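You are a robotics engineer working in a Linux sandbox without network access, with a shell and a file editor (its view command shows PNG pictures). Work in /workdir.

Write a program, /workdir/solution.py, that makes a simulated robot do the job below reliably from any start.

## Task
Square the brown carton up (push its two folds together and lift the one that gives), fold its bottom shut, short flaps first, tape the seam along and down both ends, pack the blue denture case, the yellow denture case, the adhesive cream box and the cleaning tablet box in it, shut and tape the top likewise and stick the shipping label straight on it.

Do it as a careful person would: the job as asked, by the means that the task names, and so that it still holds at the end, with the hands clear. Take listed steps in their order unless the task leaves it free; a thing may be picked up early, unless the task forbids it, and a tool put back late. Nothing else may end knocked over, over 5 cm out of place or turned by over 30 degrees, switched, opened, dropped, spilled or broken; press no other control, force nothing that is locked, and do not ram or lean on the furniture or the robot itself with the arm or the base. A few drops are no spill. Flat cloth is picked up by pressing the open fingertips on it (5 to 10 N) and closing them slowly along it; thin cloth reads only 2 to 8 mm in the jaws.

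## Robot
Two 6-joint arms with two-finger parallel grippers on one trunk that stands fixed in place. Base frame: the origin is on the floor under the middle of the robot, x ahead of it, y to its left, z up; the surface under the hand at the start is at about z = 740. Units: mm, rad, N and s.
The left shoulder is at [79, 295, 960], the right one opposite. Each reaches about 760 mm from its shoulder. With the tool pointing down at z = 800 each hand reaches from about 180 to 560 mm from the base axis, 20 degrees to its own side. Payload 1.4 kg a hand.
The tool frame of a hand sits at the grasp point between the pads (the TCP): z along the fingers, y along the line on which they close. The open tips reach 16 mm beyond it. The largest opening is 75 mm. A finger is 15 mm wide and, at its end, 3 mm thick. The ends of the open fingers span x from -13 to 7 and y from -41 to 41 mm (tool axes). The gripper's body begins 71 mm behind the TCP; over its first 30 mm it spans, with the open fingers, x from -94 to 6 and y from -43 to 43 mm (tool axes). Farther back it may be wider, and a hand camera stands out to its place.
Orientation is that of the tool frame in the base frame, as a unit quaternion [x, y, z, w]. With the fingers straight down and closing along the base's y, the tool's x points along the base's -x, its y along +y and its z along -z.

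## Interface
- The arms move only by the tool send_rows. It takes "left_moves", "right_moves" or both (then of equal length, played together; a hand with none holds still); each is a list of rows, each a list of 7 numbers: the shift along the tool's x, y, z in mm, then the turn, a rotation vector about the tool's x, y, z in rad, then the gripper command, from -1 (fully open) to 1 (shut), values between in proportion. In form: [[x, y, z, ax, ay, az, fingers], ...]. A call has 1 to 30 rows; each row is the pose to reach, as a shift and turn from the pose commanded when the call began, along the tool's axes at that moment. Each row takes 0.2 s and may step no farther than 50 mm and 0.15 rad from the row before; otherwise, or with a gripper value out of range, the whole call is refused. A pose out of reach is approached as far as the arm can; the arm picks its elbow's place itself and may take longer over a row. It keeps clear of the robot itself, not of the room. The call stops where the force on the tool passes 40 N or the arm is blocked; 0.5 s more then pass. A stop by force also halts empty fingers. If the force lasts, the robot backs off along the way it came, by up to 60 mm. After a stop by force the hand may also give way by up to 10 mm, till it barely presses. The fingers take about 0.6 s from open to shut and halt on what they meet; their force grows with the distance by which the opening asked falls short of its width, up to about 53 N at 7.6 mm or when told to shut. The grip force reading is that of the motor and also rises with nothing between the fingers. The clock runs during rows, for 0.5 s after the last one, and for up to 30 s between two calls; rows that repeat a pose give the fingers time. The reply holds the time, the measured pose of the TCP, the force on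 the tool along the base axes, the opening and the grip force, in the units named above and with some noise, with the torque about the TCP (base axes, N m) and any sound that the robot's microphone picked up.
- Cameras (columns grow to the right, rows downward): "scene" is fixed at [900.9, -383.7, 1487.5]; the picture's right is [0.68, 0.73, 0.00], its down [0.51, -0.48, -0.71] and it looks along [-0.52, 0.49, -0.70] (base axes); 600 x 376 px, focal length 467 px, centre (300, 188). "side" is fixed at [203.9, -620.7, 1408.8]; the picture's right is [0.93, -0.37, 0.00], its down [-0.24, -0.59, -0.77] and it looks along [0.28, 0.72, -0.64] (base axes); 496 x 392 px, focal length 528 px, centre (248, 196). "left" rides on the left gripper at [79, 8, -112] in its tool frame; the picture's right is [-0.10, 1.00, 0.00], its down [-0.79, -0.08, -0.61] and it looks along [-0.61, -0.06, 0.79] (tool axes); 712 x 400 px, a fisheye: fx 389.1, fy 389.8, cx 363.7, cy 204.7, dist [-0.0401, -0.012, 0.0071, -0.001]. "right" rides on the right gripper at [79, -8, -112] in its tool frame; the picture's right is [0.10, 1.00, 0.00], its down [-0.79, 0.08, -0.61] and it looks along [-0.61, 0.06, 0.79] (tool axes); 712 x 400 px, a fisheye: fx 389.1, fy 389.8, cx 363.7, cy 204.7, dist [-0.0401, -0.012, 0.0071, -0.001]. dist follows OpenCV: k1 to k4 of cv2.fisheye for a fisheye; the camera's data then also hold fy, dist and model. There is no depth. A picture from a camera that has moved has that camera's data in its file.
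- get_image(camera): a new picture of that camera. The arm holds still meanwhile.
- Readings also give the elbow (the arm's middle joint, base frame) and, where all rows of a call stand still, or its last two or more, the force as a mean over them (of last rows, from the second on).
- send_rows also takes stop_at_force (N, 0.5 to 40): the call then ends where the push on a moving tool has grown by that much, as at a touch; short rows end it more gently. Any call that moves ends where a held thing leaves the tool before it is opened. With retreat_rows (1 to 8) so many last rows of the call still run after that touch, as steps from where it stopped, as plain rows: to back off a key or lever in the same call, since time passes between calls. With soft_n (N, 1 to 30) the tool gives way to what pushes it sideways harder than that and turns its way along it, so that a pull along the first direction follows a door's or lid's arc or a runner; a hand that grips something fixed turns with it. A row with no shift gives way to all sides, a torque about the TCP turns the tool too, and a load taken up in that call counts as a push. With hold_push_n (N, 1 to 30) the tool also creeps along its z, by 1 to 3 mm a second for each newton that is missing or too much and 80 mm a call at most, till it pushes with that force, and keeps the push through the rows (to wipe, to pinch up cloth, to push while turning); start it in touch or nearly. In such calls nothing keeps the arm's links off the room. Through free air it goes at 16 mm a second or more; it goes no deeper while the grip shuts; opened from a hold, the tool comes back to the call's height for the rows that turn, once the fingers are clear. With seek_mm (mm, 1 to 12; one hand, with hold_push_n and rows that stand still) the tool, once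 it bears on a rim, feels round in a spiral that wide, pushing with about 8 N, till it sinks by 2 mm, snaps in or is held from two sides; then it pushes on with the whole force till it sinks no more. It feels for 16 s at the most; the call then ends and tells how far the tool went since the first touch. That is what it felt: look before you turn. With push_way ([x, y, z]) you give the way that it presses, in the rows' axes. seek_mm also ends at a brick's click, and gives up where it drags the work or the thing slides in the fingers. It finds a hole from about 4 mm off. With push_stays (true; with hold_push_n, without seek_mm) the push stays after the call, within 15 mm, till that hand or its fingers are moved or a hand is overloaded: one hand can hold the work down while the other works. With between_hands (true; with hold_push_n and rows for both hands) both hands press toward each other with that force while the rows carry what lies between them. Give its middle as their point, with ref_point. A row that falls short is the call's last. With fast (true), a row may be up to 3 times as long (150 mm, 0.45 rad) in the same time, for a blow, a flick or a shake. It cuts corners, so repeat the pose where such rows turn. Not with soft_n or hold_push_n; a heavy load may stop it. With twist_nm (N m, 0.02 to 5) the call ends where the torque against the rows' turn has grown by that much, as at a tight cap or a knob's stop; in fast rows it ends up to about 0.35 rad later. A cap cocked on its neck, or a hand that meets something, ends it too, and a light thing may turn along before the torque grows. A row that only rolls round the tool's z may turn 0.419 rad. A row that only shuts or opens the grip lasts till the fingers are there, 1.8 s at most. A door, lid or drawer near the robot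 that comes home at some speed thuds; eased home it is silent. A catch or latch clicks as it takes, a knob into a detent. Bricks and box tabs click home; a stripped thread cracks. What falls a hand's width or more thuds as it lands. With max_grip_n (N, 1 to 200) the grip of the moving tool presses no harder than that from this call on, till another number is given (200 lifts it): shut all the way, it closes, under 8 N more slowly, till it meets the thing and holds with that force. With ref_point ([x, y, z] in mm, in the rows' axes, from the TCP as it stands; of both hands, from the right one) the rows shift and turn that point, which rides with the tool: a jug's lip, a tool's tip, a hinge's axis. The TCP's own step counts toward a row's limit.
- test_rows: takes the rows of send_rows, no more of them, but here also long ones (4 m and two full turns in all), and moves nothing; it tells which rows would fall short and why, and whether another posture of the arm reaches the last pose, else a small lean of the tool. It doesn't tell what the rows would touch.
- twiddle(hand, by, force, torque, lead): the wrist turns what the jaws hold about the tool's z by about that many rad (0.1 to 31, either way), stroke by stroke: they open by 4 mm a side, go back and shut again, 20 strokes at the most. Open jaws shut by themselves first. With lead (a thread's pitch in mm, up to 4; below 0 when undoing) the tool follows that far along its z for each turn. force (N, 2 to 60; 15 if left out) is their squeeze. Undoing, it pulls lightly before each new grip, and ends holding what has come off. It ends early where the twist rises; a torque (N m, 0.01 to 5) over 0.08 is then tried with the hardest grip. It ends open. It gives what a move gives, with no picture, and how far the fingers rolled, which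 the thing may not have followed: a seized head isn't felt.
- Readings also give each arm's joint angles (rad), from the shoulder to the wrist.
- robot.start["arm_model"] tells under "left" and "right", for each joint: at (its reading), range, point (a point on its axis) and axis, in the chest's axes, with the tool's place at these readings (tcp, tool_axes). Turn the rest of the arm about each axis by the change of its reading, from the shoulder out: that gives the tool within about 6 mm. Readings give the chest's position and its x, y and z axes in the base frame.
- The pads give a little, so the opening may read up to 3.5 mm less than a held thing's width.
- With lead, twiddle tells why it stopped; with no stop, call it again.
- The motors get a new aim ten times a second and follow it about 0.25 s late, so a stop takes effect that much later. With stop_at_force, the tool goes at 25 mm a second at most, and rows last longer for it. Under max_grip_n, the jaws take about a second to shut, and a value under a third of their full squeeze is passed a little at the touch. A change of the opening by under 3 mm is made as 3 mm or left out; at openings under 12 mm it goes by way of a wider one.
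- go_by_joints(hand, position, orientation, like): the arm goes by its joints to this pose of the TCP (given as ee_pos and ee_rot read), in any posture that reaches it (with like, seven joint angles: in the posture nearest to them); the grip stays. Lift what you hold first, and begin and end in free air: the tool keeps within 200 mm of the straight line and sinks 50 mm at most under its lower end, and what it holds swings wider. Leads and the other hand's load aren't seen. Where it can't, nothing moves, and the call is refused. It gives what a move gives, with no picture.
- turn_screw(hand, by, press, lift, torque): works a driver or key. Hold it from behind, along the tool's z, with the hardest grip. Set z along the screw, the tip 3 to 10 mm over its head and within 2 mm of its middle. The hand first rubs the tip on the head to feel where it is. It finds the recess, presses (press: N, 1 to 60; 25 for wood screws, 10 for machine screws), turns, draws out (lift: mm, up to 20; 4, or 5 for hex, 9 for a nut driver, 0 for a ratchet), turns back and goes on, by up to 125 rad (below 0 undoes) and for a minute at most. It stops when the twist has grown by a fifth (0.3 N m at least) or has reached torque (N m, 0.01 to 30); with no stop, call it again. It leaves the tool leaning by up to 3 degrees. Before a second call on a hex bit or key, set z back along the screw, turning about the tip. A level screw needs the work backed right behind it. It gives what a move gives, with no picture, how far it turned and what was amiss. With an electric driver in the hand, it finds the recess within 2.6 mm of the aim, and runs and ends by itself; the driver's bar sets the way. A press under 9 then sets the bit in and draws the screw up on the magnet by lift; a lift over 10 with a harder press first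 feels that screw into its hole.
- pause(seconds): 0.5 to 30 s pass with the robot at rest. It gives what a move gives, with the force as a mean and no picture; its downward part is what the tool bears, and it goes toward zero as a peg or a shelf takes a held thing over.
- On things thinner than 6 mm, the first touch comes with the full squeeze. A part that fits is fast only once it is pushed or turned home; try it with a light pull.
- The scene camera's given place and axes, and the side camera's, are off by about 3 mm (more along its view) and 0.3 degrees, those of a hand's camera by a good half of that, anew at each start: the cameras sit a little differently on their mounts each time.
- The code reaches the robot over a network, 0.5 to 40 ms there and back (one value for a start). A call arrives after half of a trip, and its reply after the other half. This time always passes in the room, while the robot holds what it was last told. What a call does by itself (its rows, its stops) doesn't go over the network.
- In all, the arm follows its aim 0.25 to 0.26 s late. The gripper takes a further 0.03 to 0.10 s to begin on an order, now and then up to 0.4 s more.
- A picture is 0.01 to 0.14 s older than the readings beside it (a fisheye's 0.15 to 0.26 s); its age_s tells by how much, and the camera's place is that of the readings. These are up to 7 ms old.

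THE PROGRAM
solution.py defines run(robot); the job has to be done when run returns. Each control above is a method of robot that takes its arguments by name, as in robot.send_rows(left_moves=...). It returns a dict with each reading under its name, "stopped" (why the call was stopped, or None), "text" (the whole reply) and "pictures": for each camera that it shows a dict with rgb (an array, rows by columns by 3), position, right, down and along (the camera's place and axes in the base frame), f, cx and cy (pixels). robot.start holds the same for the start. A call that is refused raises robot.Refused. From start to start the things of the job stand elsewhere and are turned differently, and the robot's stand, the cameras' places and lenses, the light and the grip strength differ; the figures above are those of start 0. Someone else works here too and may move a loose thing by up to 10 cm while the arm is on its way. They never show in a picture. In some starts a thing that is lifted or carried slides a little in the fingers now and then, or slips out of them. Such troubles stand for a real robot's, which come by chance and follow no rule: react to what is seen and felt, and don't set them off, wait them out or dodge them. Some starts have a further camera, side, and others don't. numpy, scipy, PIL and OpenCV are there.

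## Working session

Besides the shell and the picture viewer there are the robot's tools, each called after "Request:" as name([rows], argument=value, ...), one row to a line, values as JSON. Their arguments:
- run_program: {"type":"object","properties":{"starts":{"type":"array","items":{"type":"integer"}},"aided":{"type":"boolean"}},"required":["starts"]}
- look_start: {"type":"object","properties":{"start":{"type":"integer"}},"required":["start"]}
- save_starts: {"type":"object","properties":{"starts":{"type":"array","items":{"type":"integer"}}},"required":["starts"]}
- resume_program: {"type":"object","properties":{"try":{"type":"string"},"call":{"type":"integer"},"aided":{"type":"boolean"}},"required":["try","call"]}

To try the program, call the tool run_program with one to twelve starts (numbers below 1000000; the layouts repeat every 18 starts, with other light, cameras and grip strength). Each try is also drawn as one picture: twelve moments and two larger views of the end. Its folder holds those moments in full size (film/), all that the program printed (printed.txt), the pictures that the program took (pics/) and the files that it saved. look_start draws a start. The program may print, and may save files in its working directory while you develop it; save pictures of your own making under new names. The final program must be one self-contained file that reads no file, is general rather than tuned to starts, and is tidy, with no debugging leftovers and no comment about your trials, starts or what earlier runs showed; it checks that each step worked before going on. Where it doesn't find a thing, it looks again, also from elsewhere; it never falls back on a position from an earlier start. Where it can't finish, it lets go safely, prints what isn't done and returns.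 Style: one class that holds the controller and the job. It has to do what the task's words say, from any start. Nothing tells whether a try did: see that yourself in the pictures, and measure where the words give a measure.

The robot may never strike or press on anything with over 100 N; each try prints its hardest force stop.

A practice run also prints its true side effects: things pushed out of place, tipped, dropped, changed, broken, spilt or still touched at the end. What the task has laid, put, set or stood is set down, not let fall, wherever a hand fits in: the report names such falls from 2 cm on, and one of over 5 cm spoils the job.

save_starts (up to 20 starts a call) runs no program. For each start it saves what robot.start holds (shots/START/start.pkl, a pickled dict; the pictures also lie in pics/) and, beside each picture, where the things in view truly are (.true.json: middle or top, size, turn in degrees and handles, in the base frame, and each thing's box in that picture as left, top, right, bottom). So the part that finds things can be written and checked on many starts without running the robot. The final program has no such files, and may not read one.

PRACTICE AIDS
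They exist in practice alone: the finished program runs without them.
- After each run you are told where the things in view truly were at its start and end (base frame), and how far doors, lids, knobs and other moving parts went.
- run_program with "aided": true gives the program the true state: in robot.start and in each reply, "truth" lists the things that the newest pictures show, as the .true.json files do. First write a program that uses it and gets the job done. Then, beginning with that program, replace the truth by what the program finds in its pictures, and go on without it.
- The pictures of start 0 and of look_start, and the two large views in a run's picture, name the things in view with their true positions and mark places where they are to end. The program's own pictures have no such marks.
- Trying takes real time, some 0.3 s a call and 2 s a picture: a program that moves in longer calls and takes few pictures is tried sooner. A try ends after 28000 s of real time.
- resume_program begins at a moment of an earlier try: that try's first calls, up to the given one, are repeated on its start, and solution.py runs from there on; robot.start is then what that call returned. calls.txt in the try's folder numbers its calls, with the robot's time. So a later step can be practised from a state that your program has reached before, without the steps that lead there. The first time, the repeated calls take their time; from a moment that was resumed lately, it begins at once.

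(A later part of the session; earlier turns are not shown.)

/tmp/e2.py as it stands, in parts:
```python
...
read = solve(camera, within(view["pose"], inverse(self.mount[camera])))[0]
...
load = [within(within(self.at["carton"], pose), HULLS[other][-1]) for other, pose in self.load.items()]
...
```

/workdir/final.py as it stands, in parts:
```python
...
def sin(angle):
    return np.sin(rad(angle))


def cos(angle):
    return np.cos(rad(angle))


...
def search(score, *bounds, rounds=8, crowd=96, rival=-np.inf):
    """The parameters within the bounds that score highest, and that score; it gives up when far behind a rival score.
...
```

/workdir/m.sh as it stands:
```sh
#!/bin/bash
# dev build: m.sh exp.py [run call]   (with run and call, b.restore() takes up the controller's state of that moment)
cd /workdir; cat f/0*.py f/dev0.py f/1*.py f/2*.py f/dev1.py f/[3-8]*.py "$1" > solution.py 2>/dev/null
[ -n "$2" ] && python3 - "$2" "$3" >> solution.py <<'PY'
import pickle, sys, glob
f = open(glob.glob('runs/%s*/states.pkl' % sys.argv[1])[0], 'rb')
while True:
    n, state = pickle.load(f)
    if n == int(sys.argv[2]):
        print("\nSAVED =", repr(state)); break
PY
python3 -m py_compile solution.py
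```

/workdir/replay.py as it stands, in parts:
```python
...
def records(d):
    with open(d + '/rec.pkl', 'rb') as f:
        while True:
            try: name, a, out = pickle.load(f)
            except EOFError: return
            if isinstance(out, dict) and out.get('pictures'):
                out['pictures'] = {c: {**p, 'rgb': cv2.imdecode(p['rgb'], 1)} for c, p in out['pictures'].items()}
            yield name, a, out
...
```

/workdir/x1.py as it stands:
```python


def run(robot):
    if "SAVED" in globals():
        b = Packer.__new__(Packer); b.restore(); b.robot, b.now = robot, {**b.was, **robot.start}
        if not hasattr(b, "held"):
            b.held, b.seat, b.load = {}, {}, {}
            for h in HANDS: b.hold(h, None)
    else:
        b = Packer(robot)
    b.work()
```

View /workdir/runs/104_start303/film.png

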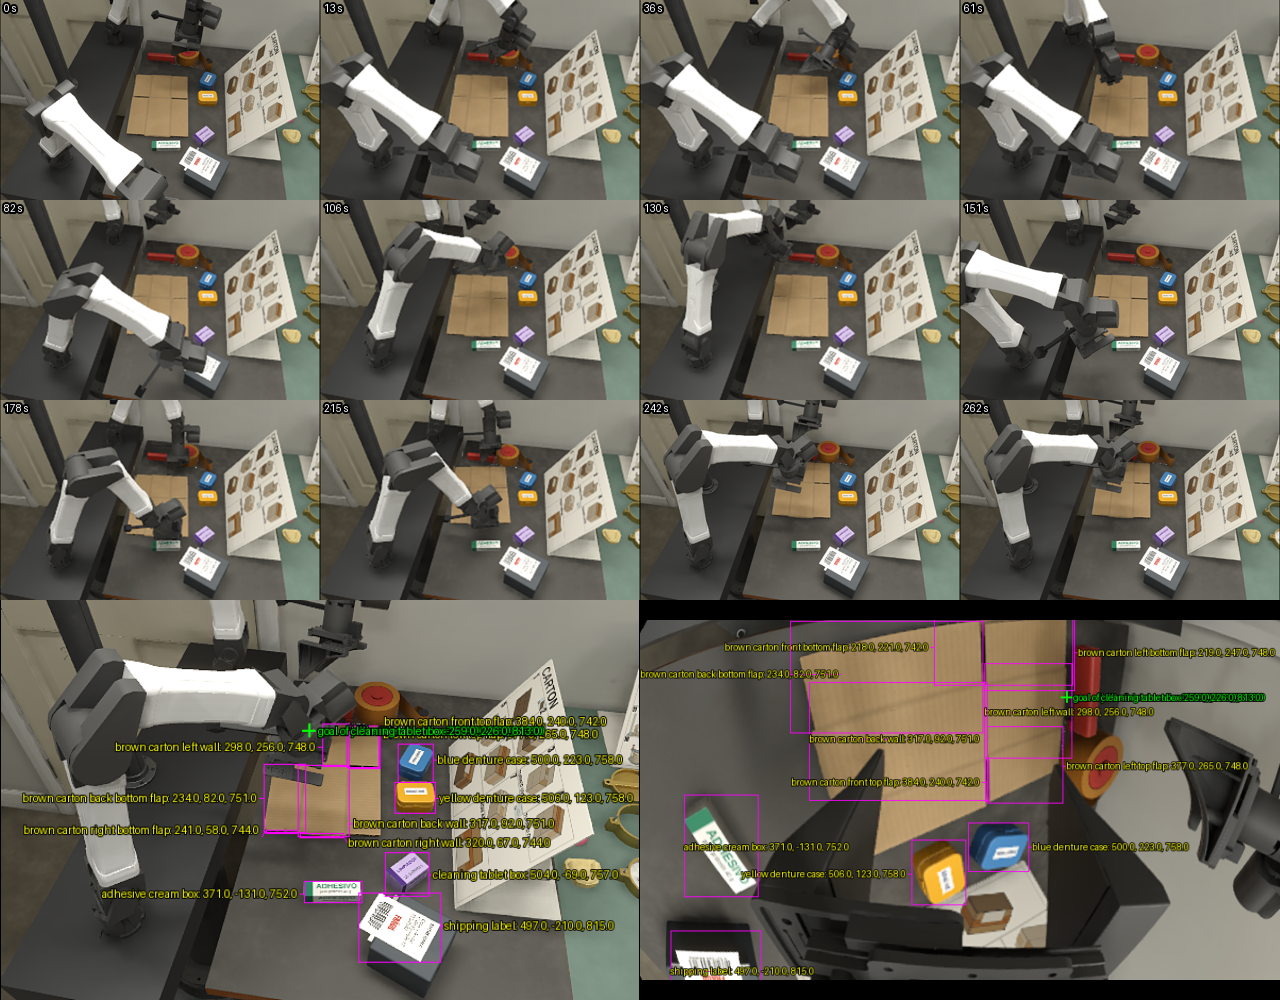

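```bash
cd /workdir; cat r.sh; cat > t_stop.py <<'P'
import sys; from replay import records; import numpy as np
for d in sys.argv[1:]:
    for n,(name,a,out) in enumerate(records('runs/'+d)):
        if isinstance(out,dict) and out.get('stopped'): print(d,n,out['time'],list(a),out['stopped'][:150],out['left_ee_pos'],out['right_ee_pos'],out['left_opening'],out['right_opening'])
P
python3 t_stop.py 104_start298 104_start302 104_start303; ./r.sh 0 11 >/dev/null; cp solution.py src/dev_104.py; export OMP_NUM_THREADS=1; python3 replay.py src/dev_104.py runs/104_start303; cat runs/104_start303/dbg.txt | cut -c1-220 | tail -70
```

```text
#!/bin/bash
# r.sh first last [run call] : dev build of the job's steps first..last-1
cd /workdir; ./m.sh x1.py $3 $4; echo "FIRST, LAST = $1, $2" >> solution.py
104_start298 340 529.2 ['left_moves', 'max_grip_n'] stopped in row 2 (left hand): the force on the tool passed its limit at 40 N (the readings are from after the stop); the commanded pose is now the mea [302.0, 353.2, 761.9] [400.7, 82.8, 936.4] 22.0 13.9
104_start302 813 1163.7 ['left_moves', 'max_grip_n'] stopped in row 2 (left hand): the force on the tool passed its limit at 40 N (the readings are from after the stop); the commanded pose is now the mea [306.1, 359.9, 763.1] [405.7, 83.8, 863.5] 21.8 13.9
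Not done, as the left arm finds no way: squaring the carton, laying the tape gun ready, standing the carton on end, nothing, shutting and taping its bottom, turning it over, packing it, shutting and taping its top, sticking the label on
104_start303 same 196 calls, worst 0 left 0
pairs 11727 4827 0.32
flat q98
offset scene [ 0.  -0.9  0. ] 0.86
offset side [-5.  -5.6  0. ] 0.77
  seen 94 label q94
  seen 94 gun q98
  seen 94 blue d q99
  seen 94 yellow q97
  seen 94 cleani q83
  seen 94 adhesi q99
  seen 94 carton q100
STAGE 94 150s the carton doesn't come square
squaring [ 18.8  27.6   0.4 109.7   3.3 -23.3  20.5  19.8] -30.5
  seen 101 carton q93
own [ 3.2 -0.9] [ 1.3 14.1]
raised 2.0 1.7 [-0.6  0.8  5.7] [0.9 0.5 1.7]
116 2 8 N gap 324.8 |l [ -4. 154.  10.] e [0. 0. 5.] 1 F [ 1. -8. -4.] |r [ -11. -171.    9.] e [ -3. -10.  -3.] 2 F [ 1. 15. -5.]
117 2 10 N gap 220.5 |l [ 19. 135.  18.] e [  0. -30.  13.] 8 F [0. 0. 1.] |r [ 14. -84.  44.] e [-5. 81. 32.] 17 F [1. 0. 0.]
118 14 10 N gap 223.6 |l [ 19. 135.  18.] e [  0. -30.  13.] 8 F [0. 0. 1.] |r [ 18. -82.  72.] e [-1. 79. 31.] 17 F [ 0.  0. -1.]
119 60 3 N gap 232.3 |l [ 21. 147.  14.] e [  2. -18.   9.] 5 F [ 0.  1. -3.] |r [ 14. -48. 140.] e [-5. 47. 11.] 9 F [0. 0. 0.]
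  seen 127 carton q94
STAGE 127 194s the carton doesn't come square
squaring [ -7.4  28.9  -5.3 110.6   3.  -22.1  20.6  20.3] -54.1
  seen 134 carton q90
own [ 5.1 -2.2] [ 0.  12.4]
TEXT 136 left hand out of reach, approached as far as the arm can: row 1 (row 1: the arm would meet the robot's body; short by 6.0 mm and 0.0 rad)
BLOCKED 138 0.0 0.0
TEXT 139 left hand out of reach, approached as far as the arm can: row 2 (row 2: the arm would meet the robot's body; short by 6.0 mm and 0.0 rad)
TEXT 142 left hand out of reach, approached as far as the arm can: row 1 (row 1: the arm would meet the robot's body; short by 16.0 mm and 0.017 rad)
raised 2.0 2.0 [ 2.5  5.2 28.4] [-8.1 -4.9  4.1]
TEXT 154 left hand out of reach, approached as far as the arm can: row 1 (row 1: the arm would meet the robot's body; short by 14.0 mm and 0.052 rad)
156 2 8 N gap 298.1 |l [-44. 151.  31.] e [0. 0. 0.] 0 F [0. 1. 4.] |r [ -14. -145.   18.] e [0. 0. 0.] 0 F [ 0.  1. -1.]
157 2 10 N gap 249.9 |l [-22. 134.  16.] e [-15. -31.  11.] 9 F [ 0. -2. -1.] |r [   0. -114.   37.] e [ 7. 51. 26.] 12 F [0. 1. 0.]
158 14 10 N gap 247.2 |l [-22. 134.  16.] e [-15. -31.  11.] 9 F [ 0. -2. -1.] |r [   1. -107.   67.] e [ 9. 54. 28.] 12 F [0. 0. 0.]
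159 50 6 N gap 247.9 |l [-20. 139.  14.] e [-12. -26.   9.] 7 F [1. 1. 0.] |r [ -8. -85. 119.] e [-1. 30.  6.] 7 F [0. 0. 0.]
  seen 167 carton q93
STAGE 167 233s the carton doesn't come square
squaring [ 13.9  54.   12.  126.1  10.2 -25.6  20.   20.4] -63.3
travel left -2 [ 45. -32. -32.]
STAGE 167 233s TROUBLE the left arm finds no way
  seen 176 carton q93
  seen 176 gun q97
STAGE 176 241s the carton doesn't come square
squaring [  0.3  55.9   9.7 134.2   4.8 -25.6  20.2  20.3] -62.8
travel left -2 [ 46. -30. -30.]
STAGE 176 241s TROUBLE the left arm finds no way
  seen 185 carton q92
  seen 185 gun q97
STAGE 185 249s the carton doesn't come square
squaring [ -1.4  55.4   8.7 142.4   4.3 -25.9  20.5  20.1] -62.9
travel left -2 [ 45. -31. -31.]
STAGE 185 249s TROUBLE the left arm finds no way
  seen 194 carton q91
  seen 194 gun q98
STAGE 194 257s the carton doesn't come square
squaring [  3.   60.   10.5 117.4   5.6 -26.2  20.   20. ] -62.0
travel left -2 [ 46. -32. -32.]
STAGE 194 257s TROUBLE the left arm finds no way
STAGE 196 261s FAILED the left arm finds no way
STAGE 196 261s END
```

```bash
cd /workdir; cat > t_rec.py <<'P'
"""t_rec.py RUN_START from to [pic]: readings of recorded calls; saves their pictures side by side in /tmp/rec.png"""
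import sys; from replay import records; import numpy as np, cv2
d,a0,a1=sys.argv[1],int(sys.argv[2]),int(sys.argv[3]); pics=[]
np.set_printoptions(precision=1,suppress=True)
for n,(name,a,out) in enumerate(records('runs/'+d)):
    if n>a1: break
    if n>=a0 and isinstance(out,dict):
        if name=='get_image': pics.append(out['pictures'][a['camera']]['rgb']); print(n,'image',a['camera']); continue
        print(n,out['time'],name[:5],{k[:5]:(len(v) if 'moves' in k else v) for k,v in a.items() if k not in('position','orientation')},*[(h[0],out[h+'_ee_pos'],out[h+'_contact_force'],out[h+'_opening'],out[h+'_grip_force']) for h in('left','right') if h+'_moves' in a],(out.get('stopped') or '')[:30])
if pics:
    pics=[cv2.resize(p,(712,400)) for p in pics]; pics+= [pics[0]*0]*(len(pics)%2)
    cv2.imwrite('/tmp/rec.png',np.vstack([np.hstack(pics[i:i+2]) for i in range(0,len(pics),2)])[...,::-1])
P
python3 t_rec.py 104_start303 95 118; grep -h -A3 "^own" runs/09[6-9]_start*/dbg.txt | grep -v "^--" | cut -c1-150 | awk 'NR%4!=0' | paste - - - | cut -c1-230 | head -60
```

```text
95 165.0 send_ {'left_': 9} ('l', [310.1, 274.5, 808.4], [0.7, 1.6, 2.4], 0.0, 39.3) 
96 167.8 send_ {'right': 11} ('r', [355.2, -113.2, 813.2], [-1.8, -2.2, 2.3], 0.0, 35.7) 
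97 168.8 pause {'secon': 0.5} 
98 image left
99 image right
100 image scene
101 image side
102 170.1 send_ {'left_': 1, 'right': 1} ('l', [312.3, 260.6, 795.8], [1.0, 0.5, 1.7], 0.0, 39.5) ('r', [355.9, -109.8, 794.6], [2.4, 0.0, 2.6], 0.0, 35.3) 
103 170.8 send_ {'left_': 1, 'right': 1} ('l', [314.5, 244.3, 781.7], [-2.3, 0.0, 1.9], 0.0, 39.3) ('r', [356.4, -106.3, 775.3], [-0.6, -1.2, 2.3], 0.0, 35.8) 
104 171.6 send_ {'left_': 1, 'right': 1} ('l', [318.0, 245.1, 775.6], [0.0, -0.4, 1.3], 0.0, 39.4) ('r', [357.5, -106.2, 765.1], [-0.4, -0.7, 2.7], 0.0, 35.8) 
105 173.1 send_ {'left_': 5, 'right': 5} ('l', [318.2, 246.4, 764.5], [-3.3, 0.2, 9.2], 0.0, 39.3) ('r', [358.4, -105.5, 751.1], [-0.6, -2.3, 5.0], 0.0, 35.1) 
106 173.8 send_ {'left_': 1, 'right': 1} ('l', [318.3, 246.9, 763.6], [-2.9, 0.7, 11.0], 0.0, 40.0) ('r', [358.1, -105.9, 750.8], [-0.7, -2.0, 9.4], 0.0, 35.7) 
107 174.9 send_ {'right': 3} ('r', [357.2, -106.0, 774.4], [3.7, 0.4, -2.6], 0.0, 35.1) 
108 175.7 send_ {'right': 1} ('r', [359.2, -100.9, 774.4], [-1.2, -0.6, 1.9], 26.0, 0.0) 
109 176.4 send_ {'right': 1} ('r', [357.4, -99.0, 768.3], [0.9, 0.4, 0.8], 26.0, 0.0) 
110 177.1 send_ {'right': 1} ('r', [355.1, -97.8, 764.2], [0.0, -1.2, 0.9], 26.0, 0.1) 
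111 177.9 send_ {'right': 1} ('r', [353.6, -91.7, 762.9], [-2.6, -2.3, 1.0], 26.0, 0.0) 
112 178.6 send_ {'right': 1} ('r', [355.2, -87.2, 764.0], [-1.6, -1.9, 0.2], 26.0, 0.2) 
113 179.3 send_ {'right': 1} ('r', [354.8, -86.3, 763.6], [-2.3, -2.9, 1.1], 26.0, 0.7) 
114 180.1 send_ {'right': 1} ('r', [354.5, -85.3, 762.6], [-3.5, -5.6, 1.8], 26.3, 1.1) 
115 180.8 send_ {'right': 1} ('r', [354.0, -84.0, 762.2], [-1.8, -9.4, 4.3], 26.5, 2.9) 
116 181.7 send_ {'left_': 2, 'right': 2} ('l', [318.7, 246.2, 766.0], [-1.6, 7.7, 4.7], 0.0, 39.2) ('r', [352.9, -79.2, 763.7], [0.3, -14.0, 1.1], 27.2, 6.1) 
117 182.8 send_ {'left_': 3, 'right': 3} ('l', [343.0, 234.5, 773.3], [-4.8, -1.1, 2.1], 0.0, 39.5) ('r', [368.8, 0.5, 798.1], [-3.6, -1.7, 0.3], 26.0, 0.1) 
118 184.0 send_ {'left_': 3, 'right': 3} ('l', [343.0, 234.5, 773.3], [-2.1, -1.3, 1.5], 0.0, 39.4) ('r', [371.4, 4.1, 825.5], [-0.6, -1.2, -2.5], 26.0, 0.1) 
own [6.3 2.5] [ 6.3 12.9]	raised 2.0 2.7 [-0.9  0.9  2. ] [2.6 1.8 2.7]	113 2 8 N gap 323.8 lw=2 [424.0, 162.0, 815.0] -92 t1 |l [-16. 156.   5.] e [-2. -2.  0.] 1 F [ 0. -7. -1.] |r [ -19. -168.   10.] e [ 0. -6. -2.] 2 F
own [-0.3  9.4] [-1.2 10.1]	raised 0.4 -1.0 [-0.5 -0.1  0.4] [ 2.8 -1.2 -1. ]	113 2 8 N gap 323.5 lw=2 [387.0, 175.0, 814.0] -76 t0 |l [ -4. 162.   4.] e [-1. -2.  0.] 0 F [ 0. -6.  1.] |r [  -8. -161.    9.] e [-1.  3.  1.] 0 F
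own [4.8 3. ] [ 5.4 12.2]	raised 1.3 1.7 [-1.8  0.6  1.3] [ 1.  -1.1  1.7]	113 2 8 N gap 324.4 lw=2 [324.0, 126.0, 815.0] -101 t1 |l [-15. 156.   5.] e [-3. -2.  1.] 0 F [ 0. -7.  0.] |r [   3. -168.    7.] e [-3. -6. -4.] 2 
own [7.9 1.5] [ 8.7 12. ]	raised 1.4 0.2 [-0.7 -1.1  1.4] [ 1.8 -0.6  2.2]	154 2 8 N gap 324.3 lw=2 [331.0, 113.0, 814.0] -103 t0 |l [-32. 158.   5.] e [-3.  2.  1.] 1 F [ 1. -7. -1.] |r [  14. -163.    9.] e [ 5. -2. -1.] 2 
own [5.7 2.2] [10.  11.6]	raised 2.4 7.5 [-0.7 -0.7  0.9] [5.7 1.3 6.5]	194 2 8 N gap 246.9 lw=2 [318.0, 68.0, 817.0] -109 t2 |l [-27. 123.  14.] e [-11. -35.   8.] 7 F [ 0. -1.  0.] |r [  50. -111.   30.] e [19. 47. 13.] 
own [6.6 2.7] [ 9.  13.3]	raised 1.5 2.0 [ 2.8 -0.3  1.5] [-0.4  0.3  2. ]	228 2 8 N gap 325.4 lw=2 [331.0, 91.0, 815.0] -110 t1 |l [-16. 162.   5.] e [0. 3. 1.] 0 F [ 0. -8. -1.] |r [  26. -161.   10.] e [-1. -4. -1.] 2 F [ 
own [2.1 6.6] [-0.4 11.6]	raised 0.5 -0.1 [0.4 0.4 0.5] [ 2.5  0.9 -0.1]	113 2 8 N gap 323.9 lw=2 [304.0, 214.0, 815.0] -76 t1 |l [ 13. 160.   4.] e [ 0. -1.  0.] 0 F [ 0. -7.  0.] |r [  12. -164.    8.] e [ 0.  0. -2.] 1 F
own [3.7 6.4] [1.9 9.6]	raised -0.1 0.9 [ 2.3  0.4 -0.1] [ 1.4 -0.7  0.9]	113 2 8 N gap 324.5 lw=2 [445.0, 142.0, 814.0] -96 t0 |l [ -5. 159.   3.] e [ 2. -2.  0.] 0 F [-1. -6.  1.] |r [   8. -165.   11.] e [0. 0. 1.] 0 F [0
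own [ 0.1 11.4] [-0.5 11.3]	raised 0.0 0.3 [ 1.  -0.8  0. ] [-1.  -0.1  0.3]	112 2 8 N gap 325.8 lw=2 [395.0, 98.0, 814.0] -77 t0 |l [  3. 165.   4.] e [ 0. -2.  0.] 0 F [ 0. -6.  1.] |r [   1. -161.    9.] e [ 0.  3. -1.] 0 F 
own [1.7 5.8] [ 3.4 11.5]	raised 1.6 0.7 [-1.6 -1.   1.6] [0.4 0.6 0.7]	113 2 8 N gap 322.8 lw=2 [358.0, 234.0, 814.0] -87 t0 |l [ -2. 156.   6.] e [-3. -4.  1.] 1 F [ 1. -6. -1.] |r [   7. -166.   10.] e [ 2. -3.  0.] 1 F
own [4.8 4.3] [ 1.  11.2]	raised 0.3 2.0 [1.5 0.7 0.3] [0.4 0.8 2. ]	113 2 8 N gap 323.5 lw=2 [440.0, 158.0, 814.0] -89 t0 |l [-10. 157.   4.] e [ 2. -2.  1.] 0 F [ 0. -6.  1.] |r [ -20. -166.   12.] e [-1. -3.  0.] 1 F
own [-1.3  7.8] [-0.3 12. ]	raised 2.3 -0.3 [0.9 0.2 2.3] [-2.5 -3.1 -0.3]	114 2 8 N gap 325.3 lw=2 [247.0, 365.0, 814.0] -58 t0 |l [-43. 157.   6.] e [ 0. -1.  0.] 0 F [ 0. -7. -1.] |r [  12. -163.   10.] e [6. 1. 1.] 1 F [-
own [1.  4.7] [ 3.5 11.7]	raised 0.7 0.4 [-0.7  0.2  0.7] [0.1 1.1 0.4]	113 2 8 N gap 324.8 lw=2 [362.0, 177.0, 814.0] -82 t0 |l [ -2. 160.   4.] e [-1.  0.  0.] 0 F [ 0. -6.  1.] |r [   2. -165.    8.] e [ 1. -1. -2.] 1 F
own [2.6 6.5] [ 4.5 11.6]	raised 0.9 -1.1 [-1.7 -0.5  0.9] [1.3 1.  0.9]	152 2 8 N gap 324.5 lw=2 [352.0, 192.0, 814.0] -80 t0 |l [ -1. 160.   4.] e [-2. -1.  0.] 1 F [ 0. -7.  0.] |r [  11. -165.    9.] e [2. 0. 0.] 1 F [0
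own [0.9 5.4] [ 1.8 10.7]	raised 2.2 1.5 [0.2 0.1 2.2] [0.6 0.4 1.5]	113 2 8 N gap 326.8 lw=2 [258.0, 140.0, 814.0] -83 t0 |l [ -6. 159.   6.] e [-1. -2.  1.] 0 F [ 1. -7. -1.] |r [  -7. -168.   11.] e [-1. -4.  0.] 1 F
own [0.4 8.3] [ 0.2 13.6]	raised 3.6 1.2 [2.5 3.3 3.6] [-1.7  0.4  1.2]	113 2 8 N gap 325.1 lw=2 [246.0, 365.0, 814.0] -57 t0 |l [-40. 158.   7.] e [1. 0. 1.] 1 F [ 0. -6.  0.] |r [   9. -163.   11.] e [6. 1. 1.] 1 F [-1. 
own [-5.4 10. ] [-6.6  9. ]	raised 2.7 [-0.6 -0.1  2.7]	149 62 1 N gap 278.3 lw=65 [289.0, 327.0, 814.0] -60 t0 |l [ 23. 165.   7.] e [-1.  0.  1.] 0 F [0. 0. 0.] |r [ 17. -85. 129.] e [1. 5. 6.] 1 F [ 1.  
own [6.  7.4] [ 1.2 10. ]	TEXT 98 head pan, tilt: [0.096, 1.044]	TEXT 99 head pan, tilt: [0.096, 1.044]
own [3.7 8.5] [ 3.4 11.3]	raised -0.1 0.8 [-1.  -0.4 -0.1] [0.6 1.4 0.8]	113 2 8 N gap 324.6 lw=2 [327.0, 275.0, 814.0] -93 t0 |l [-21. 160.   4.] e [-1. -3.  1.] 1 F [ 0. -6. -1.] |r [   0. -164.   11.] e [1. 0. 0.] 0 F [ 
own [3.5 7.2] [ 1.8 11.2]	raised 1.4 1.3 [ 3.1 -0.9  1.4] [1.3 2.2 1.3]	113 2 8 N gap 325.4 lw=2 [366.0, 106.0, 814.0] -87 t0 |l [  7. 161.   5.] e [ 2. -1.  0.] 0 F [ 0. -5.  2.] |r [   2. -164.   12.] e [ 1. -1.  1.] 1 F
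own [5.7 7. ] [ 3.  11.5]	raised 1.4 1.0 [-1.2 -0.8  1.4] [-0.4 -1.7  1. ]	113 2 8 N gap 322.9 lw=2 [406.0, 215.0, 814.0] -83 t0 |l [-24. 157.   4.] e [-2. -3. -1.] 1 F [ 0. -6.  1.] |r [  20. -162.   13.] e [4. 1. 1.] 1 F [-
own [2.2 5.8] [ 5.  10.4]	raised 1.0 2.1 [1.1 0.7 1. ] [0.6 0.6 2.1]	114 2 8 N gap 326.0 lw=2 [358.0, 170.0, 814.0] -85 t0 |l [  2. 161.   4.] e [-2.  1.  0.] 1 F [ 0. -7.  0.] |r [  10. -164.   13.] e [0. 1. 1.] 0 F [ 
own [4.3 4.8] [5.3 9.8]	raised 1.7 0.4 [0.1 0.1 1.7] [-0.3 -0.2  0.4]	113 2 8 N gap 327.0 lw=2 [385.0, 152.0, 814.0] -97 t0 |l [-20. 159.   5.] e [ 0. -1.  0.] 0 F [ 0. -7.  0.] |r [ -14. -168.    9.] e [ 1. -3. -1.] 1 F
own [6.  3.1] [ 6.  10.1]	raised 0.9 2.4 [-0.4 -0.3  0.9] [-0.2  0.1  2.4]	113 2 8 N gap 323.7 lw=2 [393.0, 65.0, 815.0] -104 t1 |l [  6. 157.   5.] e [ 1. -2.  1.] 0 F [ 0. -6.  0.] |r [   4. -166.   12.] e [ 0. -3. -1.] 1 F
own [4.6 2.5] [ 5.1 13.7]	raised 1.6 2.4 [ 0.2 -0.2  1.6] [0.6 0.8 2.4]	114 2 8 N gap 324.8 lw=2 [324.0, 127.0, 816.0] -102 t1 |l [-22. 156.   5.] e [-1. -1.  0.] 1 F [ 0. -7. -1.] |r [  -7. -168.    8.] e [-4. -7. -4.] 2 
own [1.5 5.2] [ 0.1 14. ]	raised 0.1 3.0 [-0.9 -0.1  0.1] [ 2.4 -0.   3. ]	113 2 8 N gap 259.3 lw=2 [306.0, 187.0, 816.0] -74 t1 |l [  4. 138.  10.] e [ -8. -22.   7.] 5 F [ 0. -1.  1.] |r [  14. -121.   24.] e [ 0. 41. 10.] 
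own [3.4 7.1] [ 1.7 11.1]	raised 0.4 3.0 [-1.1  1.2  0.4] [ 2.5  0.3 10. ]	146 2 8 N gap 323.5 lw=2 [303.0, 187.0, 814.0] -72 t0 |l [  9. 160.   4.] e [-1. -1.  0.] 0 F [ 0. -6.  0.] |r [  16. -163.   13.] e [3. 1. 1.] 1 F [ 
own [4.4 5.2] [ 2.3 12.7]	raised 0.5 1.1 [ 1.1 -0.5  0.5] [-4.1 -1.4  1.1]	113 2 8 N gap 324.6 lw=2 [362.0, 175.0, 814.0] -82 t0 |l [  6. 158.   4.] e [ 1. -2.  1.] 0 F [ 0. -7.  0.] |r [   5. -167.   12.] e [ 0. -4.  1.] 1 F
own [1.9 6. ] [-0.5 13.1]	raised 3.0 0.6 [-0.7  0.9  3. ] [-2.6 -0.   0.6]	113 2 8 N gap 324.4 lw=2 [249.0, 363.0, 814.0] -58 t0 |l [-40. 155.   6.] e [-1. -1.  0.] 1 F [ 0. -8. -3.] |r [  13. -165.   12.] e [ 7. -1.  1.] 1 F
own [-4.8  8.2] [-2.8 10.3]	raised 1.8 0.6 [0.  1.1 1.8] [-0.6 -1.6  0.6]	TEXT 115 left hand out of reach, approached as far as the arm can: row 2 (row 2: the arm would meet the robot's body; short by 7.0 mm and 0.035 rad)
own [-2.9  9.4] [-0.6 10.5]	raised 1.8 3.0 [1.8 1.7 1.8] [ 5.5 10.2 15.1]	TEXT 150 left hand out of reach, approached as far as the arm can: row 2 (row 2: the arm would meet the robot's body; short by 28.0 mm and 0.122 rad)
own [-3.9  9.1] [-1.5 10.8]	raised 1.4 3.0 [-0.3 -1.1  1.4] [ 0.9 -0.4  4. ]	TEXT 185 left hand out of reach, approached as far as the arm can: row 1 (row 1: the arm would meet the robot's body; short by 5.0 mm and 0.017 rad)
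own [-0.3 10.9] [-2.6  9.8]	raised 2.0 [0.2 2.  2. ]	222 35 1 N gap 313.2 lw=35 [272.0, 379.0, 814.0] -67 t0 |l [ 16. 164.   4.] e [ 0. -1. -1.] 1 F [ 0. -1.  0.] |r [  22. -139.   80.] e [3. 0. 1.] 0 F 
own [9.3 2.9] [ 7.  12.3]	raised 1.9 2.0 [-0.4 -0.2  1.9] [1.5 1.2 2.8]	113 2 8 N gap 324.6 lw=2 [422.0, 160.0, 815.0] -91 t1 |l [ -6. 156.   6.] e [ 0. -2.  1.] 0 F [ 0. -6.  1.] |r [  -9. -169.   10.] e [ 0. -6. -2.] 1 F
own [0.8 7.4] [-1.5 14.6]	raised 0.5 0.0 [-1.9 -0.3  0.5] [ 3.8 -0.3 -0.3]	114 2 8 N gap 323.1 lw=2 [385.0, 173.0, 814.0] -74 t0 |l [ -2. 162.   4.] e [-3.  0.  0.] 1 F [ 0. -6.  2.] |r [   3. -161.   11.] e [ 2. -1.  1.] 1 F
own [4.  7.7] [ 2.9 10.1]	raised 0.7 1.3 [0.3 0.3 0.7] [0.2 0.  1.3]	112 2 8 N gap 324.7 lw=2 [445.0, 143.0, 814.0] -95 t0 |l [-11. 160.   3.] e [-1. -3. -1.] 0 F [ 0. -7.  0.] |r [  14. -164.   13.] e [0. 0. 1.] 0 F [ 
own [0.1 7.6] [-1.6 10.5]	raised 0.0 0.6 [ 1.   1.5 -0.1] [-0.5 -0.7  0.6]	112 2 8 N gap 325.3 lw=2 [396.0, 96.0, 814.0] -76 t0 |l [  2. 161.   3.] e [ 1. -1.  0.] 0 F [ 0. -7.  0.] |r [   2. -164.   12.] e [2. 0. 1.] 1 F [0.
own [4.8 4.3] [ 2.9 10.8]	raised 0.6 1.8 [-4.1 -0.8  0.6] [3.5 0.4 1.8]	113 2 8 N gap 324.1 lw=2 [359.0, 235.0, 815.0] -87 t1 |l [  0. 158.   5.] e [-4. -1.  1.] 1 F [ 1. -7.  0.] |r [   7. -166.   12.] e [ 3. -2.  0.] 1 F
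own [1.6 4.4] [-1.2 12.7]	raised 1.5 1.8 [0.5 1.6 1.5] [-0.6 -0.   1.8]	113 2 8 N gap 326.3 lw=2 [257.0, 142.0, 814.0] -83 t1 |l [ -5. 160.   5.] e [0. 1. 1.] 1 F [ 0. -8. -2.] |r [  -8. -166.   11.] e [-1. -4. -1.] 1 F [ 
own [3.3 4.7] [ 5.4 17.5]	raised 1.9 1.9 [1.3 1.7 1.9] [-0.5  0.1  1.9]	114 2 8 N gap 325.0 lw=2 [325.0, 129.0, 815.0] -102 t1 |l [-25. 159.   5.] e [0. 0. 0.] 0 F [ 0. -7. -2.] |r [  -5. -166.    9.] e [-2. -8. -3.] 2 F [
own [0.1 8.4] [-0.7 11.8]	raised 0.1 0.2 [-2.2 -1.   0.1] [1.  1.7 0.2]	113 2 8 N gap 324.4 lw=2 [302.0, 212.0, 814.0] -74 t0 |l [ 14. 161.   3.] e [-3. -2.  0.] 1 F [ 0. -7.  0.] |r [   9. -163.   11.] e [1. 0. 0.] 1 F [0
own [3.2 5.8] [ 2.7 12.4]	raised 0.7 0.9 [ 1.  -0.   0.7] [0.2 1.5 0.9]	113 2 8 N gap 324.8 lw=2 [363.0, 175.0, 814.0] -82 t0 |l [  6. 159.   4.] e [ 1. -2.  1.] 0 F [ 0. -7.  0.] |r [   7. -166.   11.] e [ 3. -3.  0.] 1 F
own [2.3 6.1] [ 0.8 10.8]	raised 0.4 0.6 [0.3 0.3 0.4] [1.8 0.6 0.6]	112 2 8 N gap 323.1 lw=2 [302.0, 212.0, 814.0] -75 t0 |l [ 18. 158.   4.] e [ 0. -2.  0.] 0 F [ 0. -7.  0.] |r [  11. -165.   12.] e [1. 0. 1.] 1 F [0
own [-2.3  8.5] [-1.1 12.7]	raised 1.7 0.1 [-0.6 -0.7  1.7] [0.7 1.3 0.1]	113 2 8 N gap 325.1 lw=2 [247.0, 363.0, 814.0] -57 t0 |l [-53. 155.   6.] e [-4. -3.  1.] 1 F [ 0. -7. -1.] |r [  11. -163.   11.] e [7. 1. 1.] 2 F [-
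own [-1.3  7.2] [-2.1 11.9]	raised 2.0 0.4 [ 0.2 -1.5  2.4] [-1.2  0.7  0.4]	113 2 8 N gap 324.7 lw=2 [249.0, 363.0, 814.0] -58 t0 |l [-30. 156.   6.] e [-2. -3.  1.] 1 F [ 0. -7. -2.] |r [  14. -165.   13.] e [ 5. -2.  2.] 2 F
own [8.  4.4] [ 8.2 12.3]	raised 1.4 1.8 [ 1.6 -0.4  1.4] [0.8 0.8 1.8]	114 2 8 N gap 324.4 lw=2 [423.0, 162.0, 814.0] -91 t0 |l [ -5. 158.   5.] e [ 2. -2.  0.] 0 F [ 0. -7.  0.] |r [  -6. -167.   12.] e [ 1. -4.  0.] 2 F
own [-1.2 10.1] [ 0.5 11.4]	raised 0.0 0.0 [ 1.3  1.9 -0.6] [ 0.2 -1.  -0.7]	116 2 8 N gap 323.9 lw=2 [384.0, 175.0, 814.0] -75 t0 |l [ -3. 165.   4.] e [2. 0. 0.] 0 F [ 0. -6.  2.] |r [  -4. -159.   10.] e [-1.  5.  0.] 1 F [-
own [5.9 3.1] [ 3.6 13. ]	raised 1.1 1.3 [-1.5 -0.5  1.1] [-1.3 -0.5  1.3]	116 2 8 N gap 324.5 lw=2 [327.0, 127.0, 815.0] -103 t1 |l [-26. 156.   5.] e [-1. -2.  0.] 0 F [ 0. -7. -1.] |r [  -6. -168.   10.] e [-1. -6. -1.] 2 
own [0.8 9.6] [ 2.3 13.8]	raised 0.0 0.0 [-0.9 -0.5 -0. ] [ 2.3  0.7 -0.3]	120 2 8 N gap 325.1 lw=2 [303.0, 213.0, 814.0] -74 t0 |l [ 11. 162.   4.] e [-1. -3.  0.] 0 F [ 0. -6.  1.] |r [  16. -163.   11.] e [ 1. -1.  0.] 1 F
own [2.4 6.4] [1.1 9.4]	raised 0.1 1.3 [-0.1  0.4  0.1] [ 1.4 -0.4  1.3]	114 2 8 N gap 324.8 lw=2 [444.0, 142.0, 814.0] -95 t0 |l [-15. 159.   3.] e [-1. -2.  0.] 1 F [ 0. -7.  0.] |r [  12. -164.   12.] e [1. 1. 0.] 1 F [0
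own [1.5 8.1] [ 1.2 10.3]	raised 0.0 0.5 [ 1.8  0.1 -0.5] [-0.1 -1.1  0.5]	114 2 8 N gap 325.3 lw=2 [348.0, 188.0, 814.0] -87 t0 |l [-18. 161.   2.] e [ 1. -1. -1.] 0 F [-1. -6.  2.] |r [  -8. -164.   12.] e [0. 1. 1.] 0 F [0
own [2.7 4.9] [ 4.1 10.2]	raised 0.0 2.0 [-1.6 -1.  -0.3] [2.  1.1 2.4]	116 2 8 N gap 326.5 lw=2 [327.0, 270.0, 815.0] -93 t1 |l [-14. 158.   3.] e [-1. -2.  0.] 1 F [ 0. -7. -1.] |r [  -2. -168.   10.] e [ 1. -4. -2.] 1 F
own [2.5 7.8] [ 1.5 13.3]	raised 0.7 0.0 [ 0.3 -1.2  0.7] [ 0.1  1.4 -0.1]	114 2 8 N gap 324.0 lw=2 [394.0, 93.0, 815.0] -77 t1 |l [  3. 159.   5.] e [ 0. -3.  1.] 0 F [ 0. -6.  0.] |r [   3. -165.    8.] e [-4. -2. -3.] 1 F 
own [6.1 2.7] [ 5.2 11.7]	raised 0.5 1.5 [0.5 0.3 0.5] [4.1 1.1 1.5]	115 2 8 N gap 324.3 lw=2 [357.0, 233.0, 815.0] -87 t1 |l [  5. 156.   5.] e [-1. -2.  1.] 0 F [ 0. -7.  0.] |r [   7. -169.    9.] e [ 1. -5. -3.] 1 F
own [-0.2  6.6] [ 1.6 12.7]	raised 2.0 1.2 [-0.  -0.1  3.2] [0.3 0.6 1.2]	115 2 8 N gap 324.2 lw=2 [248.0, 365.0, 814.0] -58 t0 |l [-50. 154.   6.] e [-2. -2.  1.] 0 F [ 0. -7. -2.] |r [   6. -165.   12.] e [6. 1. 1.] 1 F [-
own [0.8 6. ] [ 0.4 11.7]	raised 0.8 0.1 [-0.1  1.8  0.8] [-0.6 -0.6  0.1]	116 2 8 N gap 325.4 lw=2 [361.0, 177.0, 814.0] -81 t0 |l [  1. 161.   5.] e [0. 1. 1.] 1 F [ 1. -6.  1.] |r [   5. -164.    9.] e [ 2.  0. -1.] 1 F [0
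own [1.2 4.6] [ 1.  13.6]	raised 0.9 1.9 [0.7 0.5 0.9] [-3.4 -1.4  1.9]	115 2 8 N gap 326.5 lw=2 [258.0, 140.0, 815.0] -83 t1 |l [ -7. 160.   5.] e [1. 0. 0.] 1 F [ 0. -8. -2.] |r [ -13. -167.   11.] e [-3. -5. -2.] 1 F [ 
```

View /tmp/rec.png

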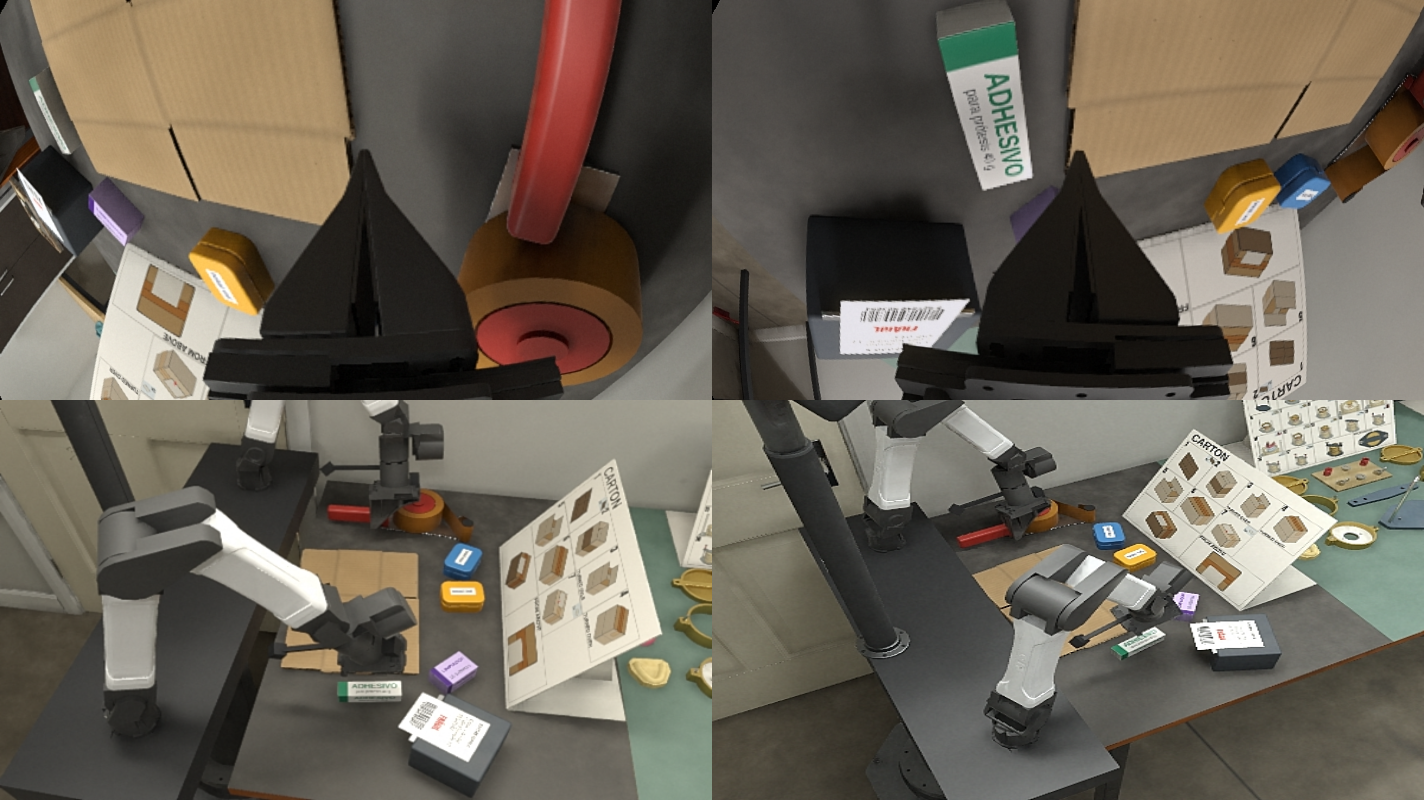

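```bash
cd /workdir; cat m.sh x1.py f/dev0.py f/dev1.py | cut -c1-260; ls runs/104_start303 | head -30; python3 - <<'P'
import glob,re,numpy as np,json
st={}
for f in glob.glob('shots/*/pics/*scene.true.json')+glob.glob('shots/*/*scene.true.json'):
    s=int(f.split('/')[1]); j=json.load(open(f))
    for t in (j if isinstance(j,list) else j.get('things',[])):
        if t.get('name')=='brown carton inside': st[s%18]=t
print(len(st), list(st.values())[:1])
P
```

```text
#!/bin/bash
# dev build: m.sh exp.py [run call]   (with run and call, b.restore() takes up the controller's state of that moment)
cd /workdir; cat f/0*.py f/dev0.py f/1*.py f/2*.py f/dev1.py f/[3-8]*.py "$1" > solution.py 2>/dev/null
[ -n "$2" ] && python3 - "$2" "$3" >> solution.py <<'PY'
import pickle, sys, glob
f = open(glob.glob('runs/%s*/states.pkl' % sys.argv[1])[0], 'rb')
while True:
    n, state = pickle.load(f)
    if n == int(sys.argv[2]):
        print("\nSAVED =", repr(state)); break
PY
python3 -m py_compile solution.py


def run(robot):
    if "SAVED" in globals():
        b = Packer.__new__(Packer); b.restore(); b.robot, b.now = robot, {**b.was, **robot.start}
        if not hasattr(b, "held"):
            b.held, b.seat, b.load = {}, {}, {}
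            for h in HANDS: b.hold(h, None)
    else:
        b = Packer(robot)
    b.work()


import pickle
np.set_printoptions(precision=1, suppress=True, linewidth=200)
DBG = open("dbg.txt", "w")
EVER = {}
NOSIDE = 0
TRUTH, LOG, STATES = {}, [], open("states.pkl", "wb")


def say(*a):
    print(*[round(float(k), 1) if isinstance(k, (float, np.floating)) else k for k in a], file=DBG, flush=True)


def true_frame(T):
    """Full pose from the truth: z toward the bottom flaps, and the shear."""
    shear = next((T[n]["now"] - 90 for n in ("left wall", "right wall") if n in T), 0)
    names = [n for w, s in (("left wall", "left"), ("brown carton", "front"), ("right wall", "right"), ("back wall", "back")) for n in (w, s + " bottom flap", s + " top flap")]
    ang = lambda k: [T[n]["now"] if n in T else 0 for n in names[k::3]]
    boxes = panels((np.zeros(3), EYE), shear, ang(1), ang(2))
    A, B = (np.array(v, float) for v in zip(*[(box[0], T[n]["centre"]) for n, box in zip(names, boxes) if n in T]))
    R = Rotation.align_vectors(B - B.mean(0), A - A.mean(0))[0].as_matrix()
    return (B.mean(0) - R @ A.mean(0), R), shear, vec(*ang(1)), vec(*ang(2)), size((A - A.mean(0)) @ R.T - B + B.mean(0)).max()


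def carton_error(T, pose, shear, upper):
    true, s, up, low, bad = true_frame(T)
    if true[1][:, 2] @ pose[1][:, 2] < 0:
        true, s, up = (true[0], true[1] @ turn(EX, 180)), -s, low[[0, 3, 2, 1]]
    if true[1][:, 0] @ pose[1][:, 0] < 0:
        true, up = (true[0], true[1] @ turn(EZ, 180)), up[[2, 3, 0, 1]]
    return [true[0].round(), round(heading(true[1][:, 0])), "err", (pose[0] - true[0]).round(), spun(pose[1] @ true[1].T).round(), "shear", s, "%+d" % round(shear - s), "flaps", up.round(), (upper - up).round()] + ["STALE"] * int(bad > 6)

    def noted(self, name, arguments):
        self.calls = getattr(self, "calls", 0) + 1
        pickle.dump((self.calls, pickle.dumps({"was": {k: v for k, v in self.now.items() if k not in ("pictures", "text")}, **{k: v for k, v in vars(self).items() if k not in ("robot", "now", "views", "was") and not callable(v)}})), STATES)
        STATES.flush()
        for t in self.now.get("truth") or []:
            old = EVER.get(t["name"])
            if old and size(vec(*t["centre"]) - old["centre"]) > 12 and "label" not in t["name"].split()[1:] and "door" not in t["name"] and not any(n and n in t["name"] for n in (*self.held.values(), *self.load)) \
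                    and ("carton" not in t["name"] or min(size(self.reading(h)[0] - t["centre"]) for h in HANDS) > 230 and name != "get_image"):
                say("MOVED", self.calls, t["name"], vec(*t["centre"]) - old["centre"], round(t["yaw"] - old["yaw"]), [round(size(self.reading(h)[0] - old["centre"])) for h in HANDS])
            TRUTH[t["name"].replace("brown carton ", "")] = EVER[t["name"].replace("brown carton ", "")] = t
        extra = [l for l in self.now["text"].split("\n") if l and not l.startswith(("time", "left_", "right_", "chest", "left joints", "right joints", "stops so far", "hardest press", "head pan"))]
        if extra == ["heard: rip"]:
            print("rip%d" % self.calls, end=" ", file=DBG, flush=True)
        elif extra and name != "get_image":
            say("TEXT", self.calls, *extra)

    def show(self, tag="", hands="", ref=None):
        T = {t["name"].replace("brown carton ", ""): t for t in self.now.get("truth") or []}
        out = [self.calls, tag] + ["".join(w[0] for w in n.split()).replace("f", "F", n.startswith("front")) + "=%d" % t["now"] for n, t in sorted(T.items())
                                   if "now" in t and "door" not in n and "back wall" != n != "right wall" and abs(t["now"]) > 1.5]
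        if "inside" in T:
            out += [T["inside"]["top"], "%d" % T["inside"]["yaw"]]
        elif ref is not None:
            out += [((vec(*T[n]["centre"]) - ref[0]) @ ref[1]).round() for n in ("back wall", "brown carton") if n in T][:1]
        if "brown carton" in T:
            out += ["t%d" % T["brown carton"]["tilt"]]
        for h in HANDS:
            if h[0] in hands:
                p, R = self.pose(h)
                spot = self.push[h][1]
                G = EYE if ref is None else ref[1]
                out += ["|" + h[0], ((self.point(h, spot) - (0 if ref is None else ref[0])) @ G).round() + 0, "e", ((self.point(h, spot) - within(self.goal[h], (spot, EYE))[0]) @ G).round() + 0,
                        round(size(spun(R @ self.goal[h][1].T))), "F", (self.felt(h, spot) @ G).round() + 0]
        say(*out)

    def peek(self, *cameras):
        for camera in cameras or ("side", "scene"):
            if camera in self.robot.start["pictures"] or camera != "side" or True:
                try:
                    self.call("get_image", camera=camera)
                except self.robot.Refused:
                    pass

    def stage(self, text):
        say("STAGE", getattr(self, "calls", 0), "%ds" % self.now["time"], text)

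    def restore(self):
        vars(self).update(pickle.loads(SAVED))

    def lab(self, tag, ref):
        self.peek("side", "right")
        t = TRUTH.get("shipping label")
        if t: say("   label", (vec(*t["centre"]) - ref[0]) @ ref[1], wrap(t["yaw"] - heading(ref[1][:, 0]), 90), {k: v for k, v in t.items() if k in ("tilt", "foot_top_z", "size")})
        self.show(tag, "r", ref)

    def keep(self, view):
        if type(self.robot).__name__ == "Fake": return
        with open("views.pkl", "ab") as f:
            pickle.dump({**{k: v for k, v in view.items() if k not in ("planes", "rgb", "clear", "clear nearby")}, "png": cv2.imencode(".png", view["rgb"])[1], "clear": cv2.imencode(".png", view["clear"])[1],
                         "call": getattr(self, "calls", 0), "truth": self.now.get("truth")}, f)

    def judge(self, name, quality):
        T, out = TRUTH, []
        try:
            if name == "flat":
                f = T["front bottom flap"]; v = unit(vec(*f["axis"]) * (1, 1, 0)); u = np.cross(v, EZ); c = vec(*f["pivot"]) + 48 * u - 70 * v
                out = [placing(self.at["carton"]) - vec(*c[:2], heading(u))]
            elif name == "carton":
                out = carton_error(T, self.at["carton"], self.shear, self.upper)
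            else:
                t = T[{"label": "shipping label", "gun": "red tape gun"}.get(name, name)]
                e = placing(self.at[name]) - vec(*t["centre"][:2], t["yaw"]); e[2] = wrap(e[2], 90); out = [e]
        except (KeyError, ValueError) as e:
            pass
        say("  seen", self.calls if hasattr(self, "calls") else 0, name[:6], "q%d" % (100 * quality), *out)

    def felt(self, hand, spot=TIP):
        q, w = self.angles(hand), np.array([0.35, 1.0, 0.8, 0.09, 0.1, 0.08])
        torque = STIFFNESS * self.lag(hand)
        torque = torque - self.torque(hand, q, self.weight[hand]) - friction(q, torque) * self.drag[hand]
        return np.linalg.lstsq(jacobian(hand, q, spot)[:, :3] / w[:, None], torque / w, rcond=None)[0]
calls.txt
dbg.txt
film
film.png
pics
printed.txt
rec.pkl
solution.py
states.pkl
views.pkl
18 [{'name': 'brown carton inside', 'top': [306.0, 206.0, 813.0], 'size': [178.0, 128.0], 'yaw': -76.0}]
```

```bash
cd /workdir; python3 - <<'P'
import glob,re,numpy as np,json
st={}
for f in glob.glob('shots/*/pics/*scene.true.json')+glob.glob('shots/*/*scene.true.json'):
    s=int(f.split('/')[1]); j=json.load(open(f))
    for t in (j if isinstance(j,list) else j.get('things',[])):
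        if t.get('name')=='brown carton inside': st[s%18]=t
R=[]
N=r'\s*(-?[\d.]+)\s*'
for f in sorted(glob.glob('runs/09[0-9]_start*/dbg.txt')+glob.glob('runs/08[89]_start*/dbg.txt')):
    s=int(f.split('start')[1].split('/')[0]); L=open(f).read().split('\n')
    i=next((k for k,l in enumerate(L) if l.startswith('own')),None)
    if i is None or not L[i+1].startswith('raised') or 'lw=2 [' not in L[i+2]: continue
    o=list(map(float,re.findall(r'-?\d+\.\d*',L[i]))); r=list(map(float,re.findall(r'-?\d+\.\d*',L[i+1])))
    sq=list(map(float,re.findall(r'-?\d+\.\d*',next(l for l in L if l.startswith('squaring')))))
    m=re.search(r'gap ([\d.]+) lw=2 \[([\d.]+), ([\d.-]+).*?\|l \['+N*3+r'\] e \['+N*3+r'.*\|r \['+N*3,L[i+2]); g=list(map(float,m.groups()))
    if g[0]<300: continue
    t=st[s%18]; a=np.radians(t['yaw']+180); slid=(np.array(g[1:3])-t['top'][:2])@(np.cos(a),np.sin(a))
    R.append((s%18,o[1],o[3],slid,g[4]+10-slid-165,g[10]+10-slid+165,r[4],r[7],sq[2]))
R=np.array(R); np.set_printoptions(precision=2,suppress=True,linewidth=150)
R=R[abs(R[:,8])<1]
print(len(R),'L own_l own_r slid errL errR zl zr'); print(R.mean(0),R.std(0),R.min(0),R.max(0),sep='\n'); print(np.corrcoef(R[:,1:8].T))
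for k,j in((1,4),(2,5)):
    p=np.polyfit(R[:,k],R[:,j],1); print(p,(R[:,j]-np.polyval(p,R[:,k])).std(),(R[:,j]-R[:,k]).std(),R[:,j].std())
P
```

```text
58 L own_l own_r slid errL errR zl zr
[ 8.69  5.03 10.74  6.69 -1.99  3.29  0.74  1.09  0.  ]
[5.59 3.49 3.17 2.98 3.08 2.86 0.81 0.99 0.2 ]
[ 0.   -5.8  -0.5  -1.19 -5.04 -0.19 -0.8  -1.2  -0.9 ]
[17.   11.4  15.6  12.64  9.   13.    2.7   2.8   0.6 ]
[[ 1.    0.67  0.85 -0.65 -0.66 -0.29 -0.53]
 [ 0.67  1.    0.58 -0.79 -0.78  0.19 -0.12]
 [ 0.85  0.58  1.   -0.7  -0.67 -0.17 -0.5 ]
 [-0.65 -0.79 -0.7   1.    0.93 -0.17  0.08]
 [-0.66 -0.78 -0.67  0.93  1.   -0.19  0.  ]
 [-0.29  0.19 -0.17 -0.17 -0.19  1.    0.46]
 [-0.53 -0.12 -0.5   0.08  0.    0.46  1.  ]]
[-0.57  0.88] 2.3532975321265304 5.957445813779494 3.0801472077722063
[-0.7  10.84] 1.789152243465556 5.684326898281732 2.8570511135030725
```

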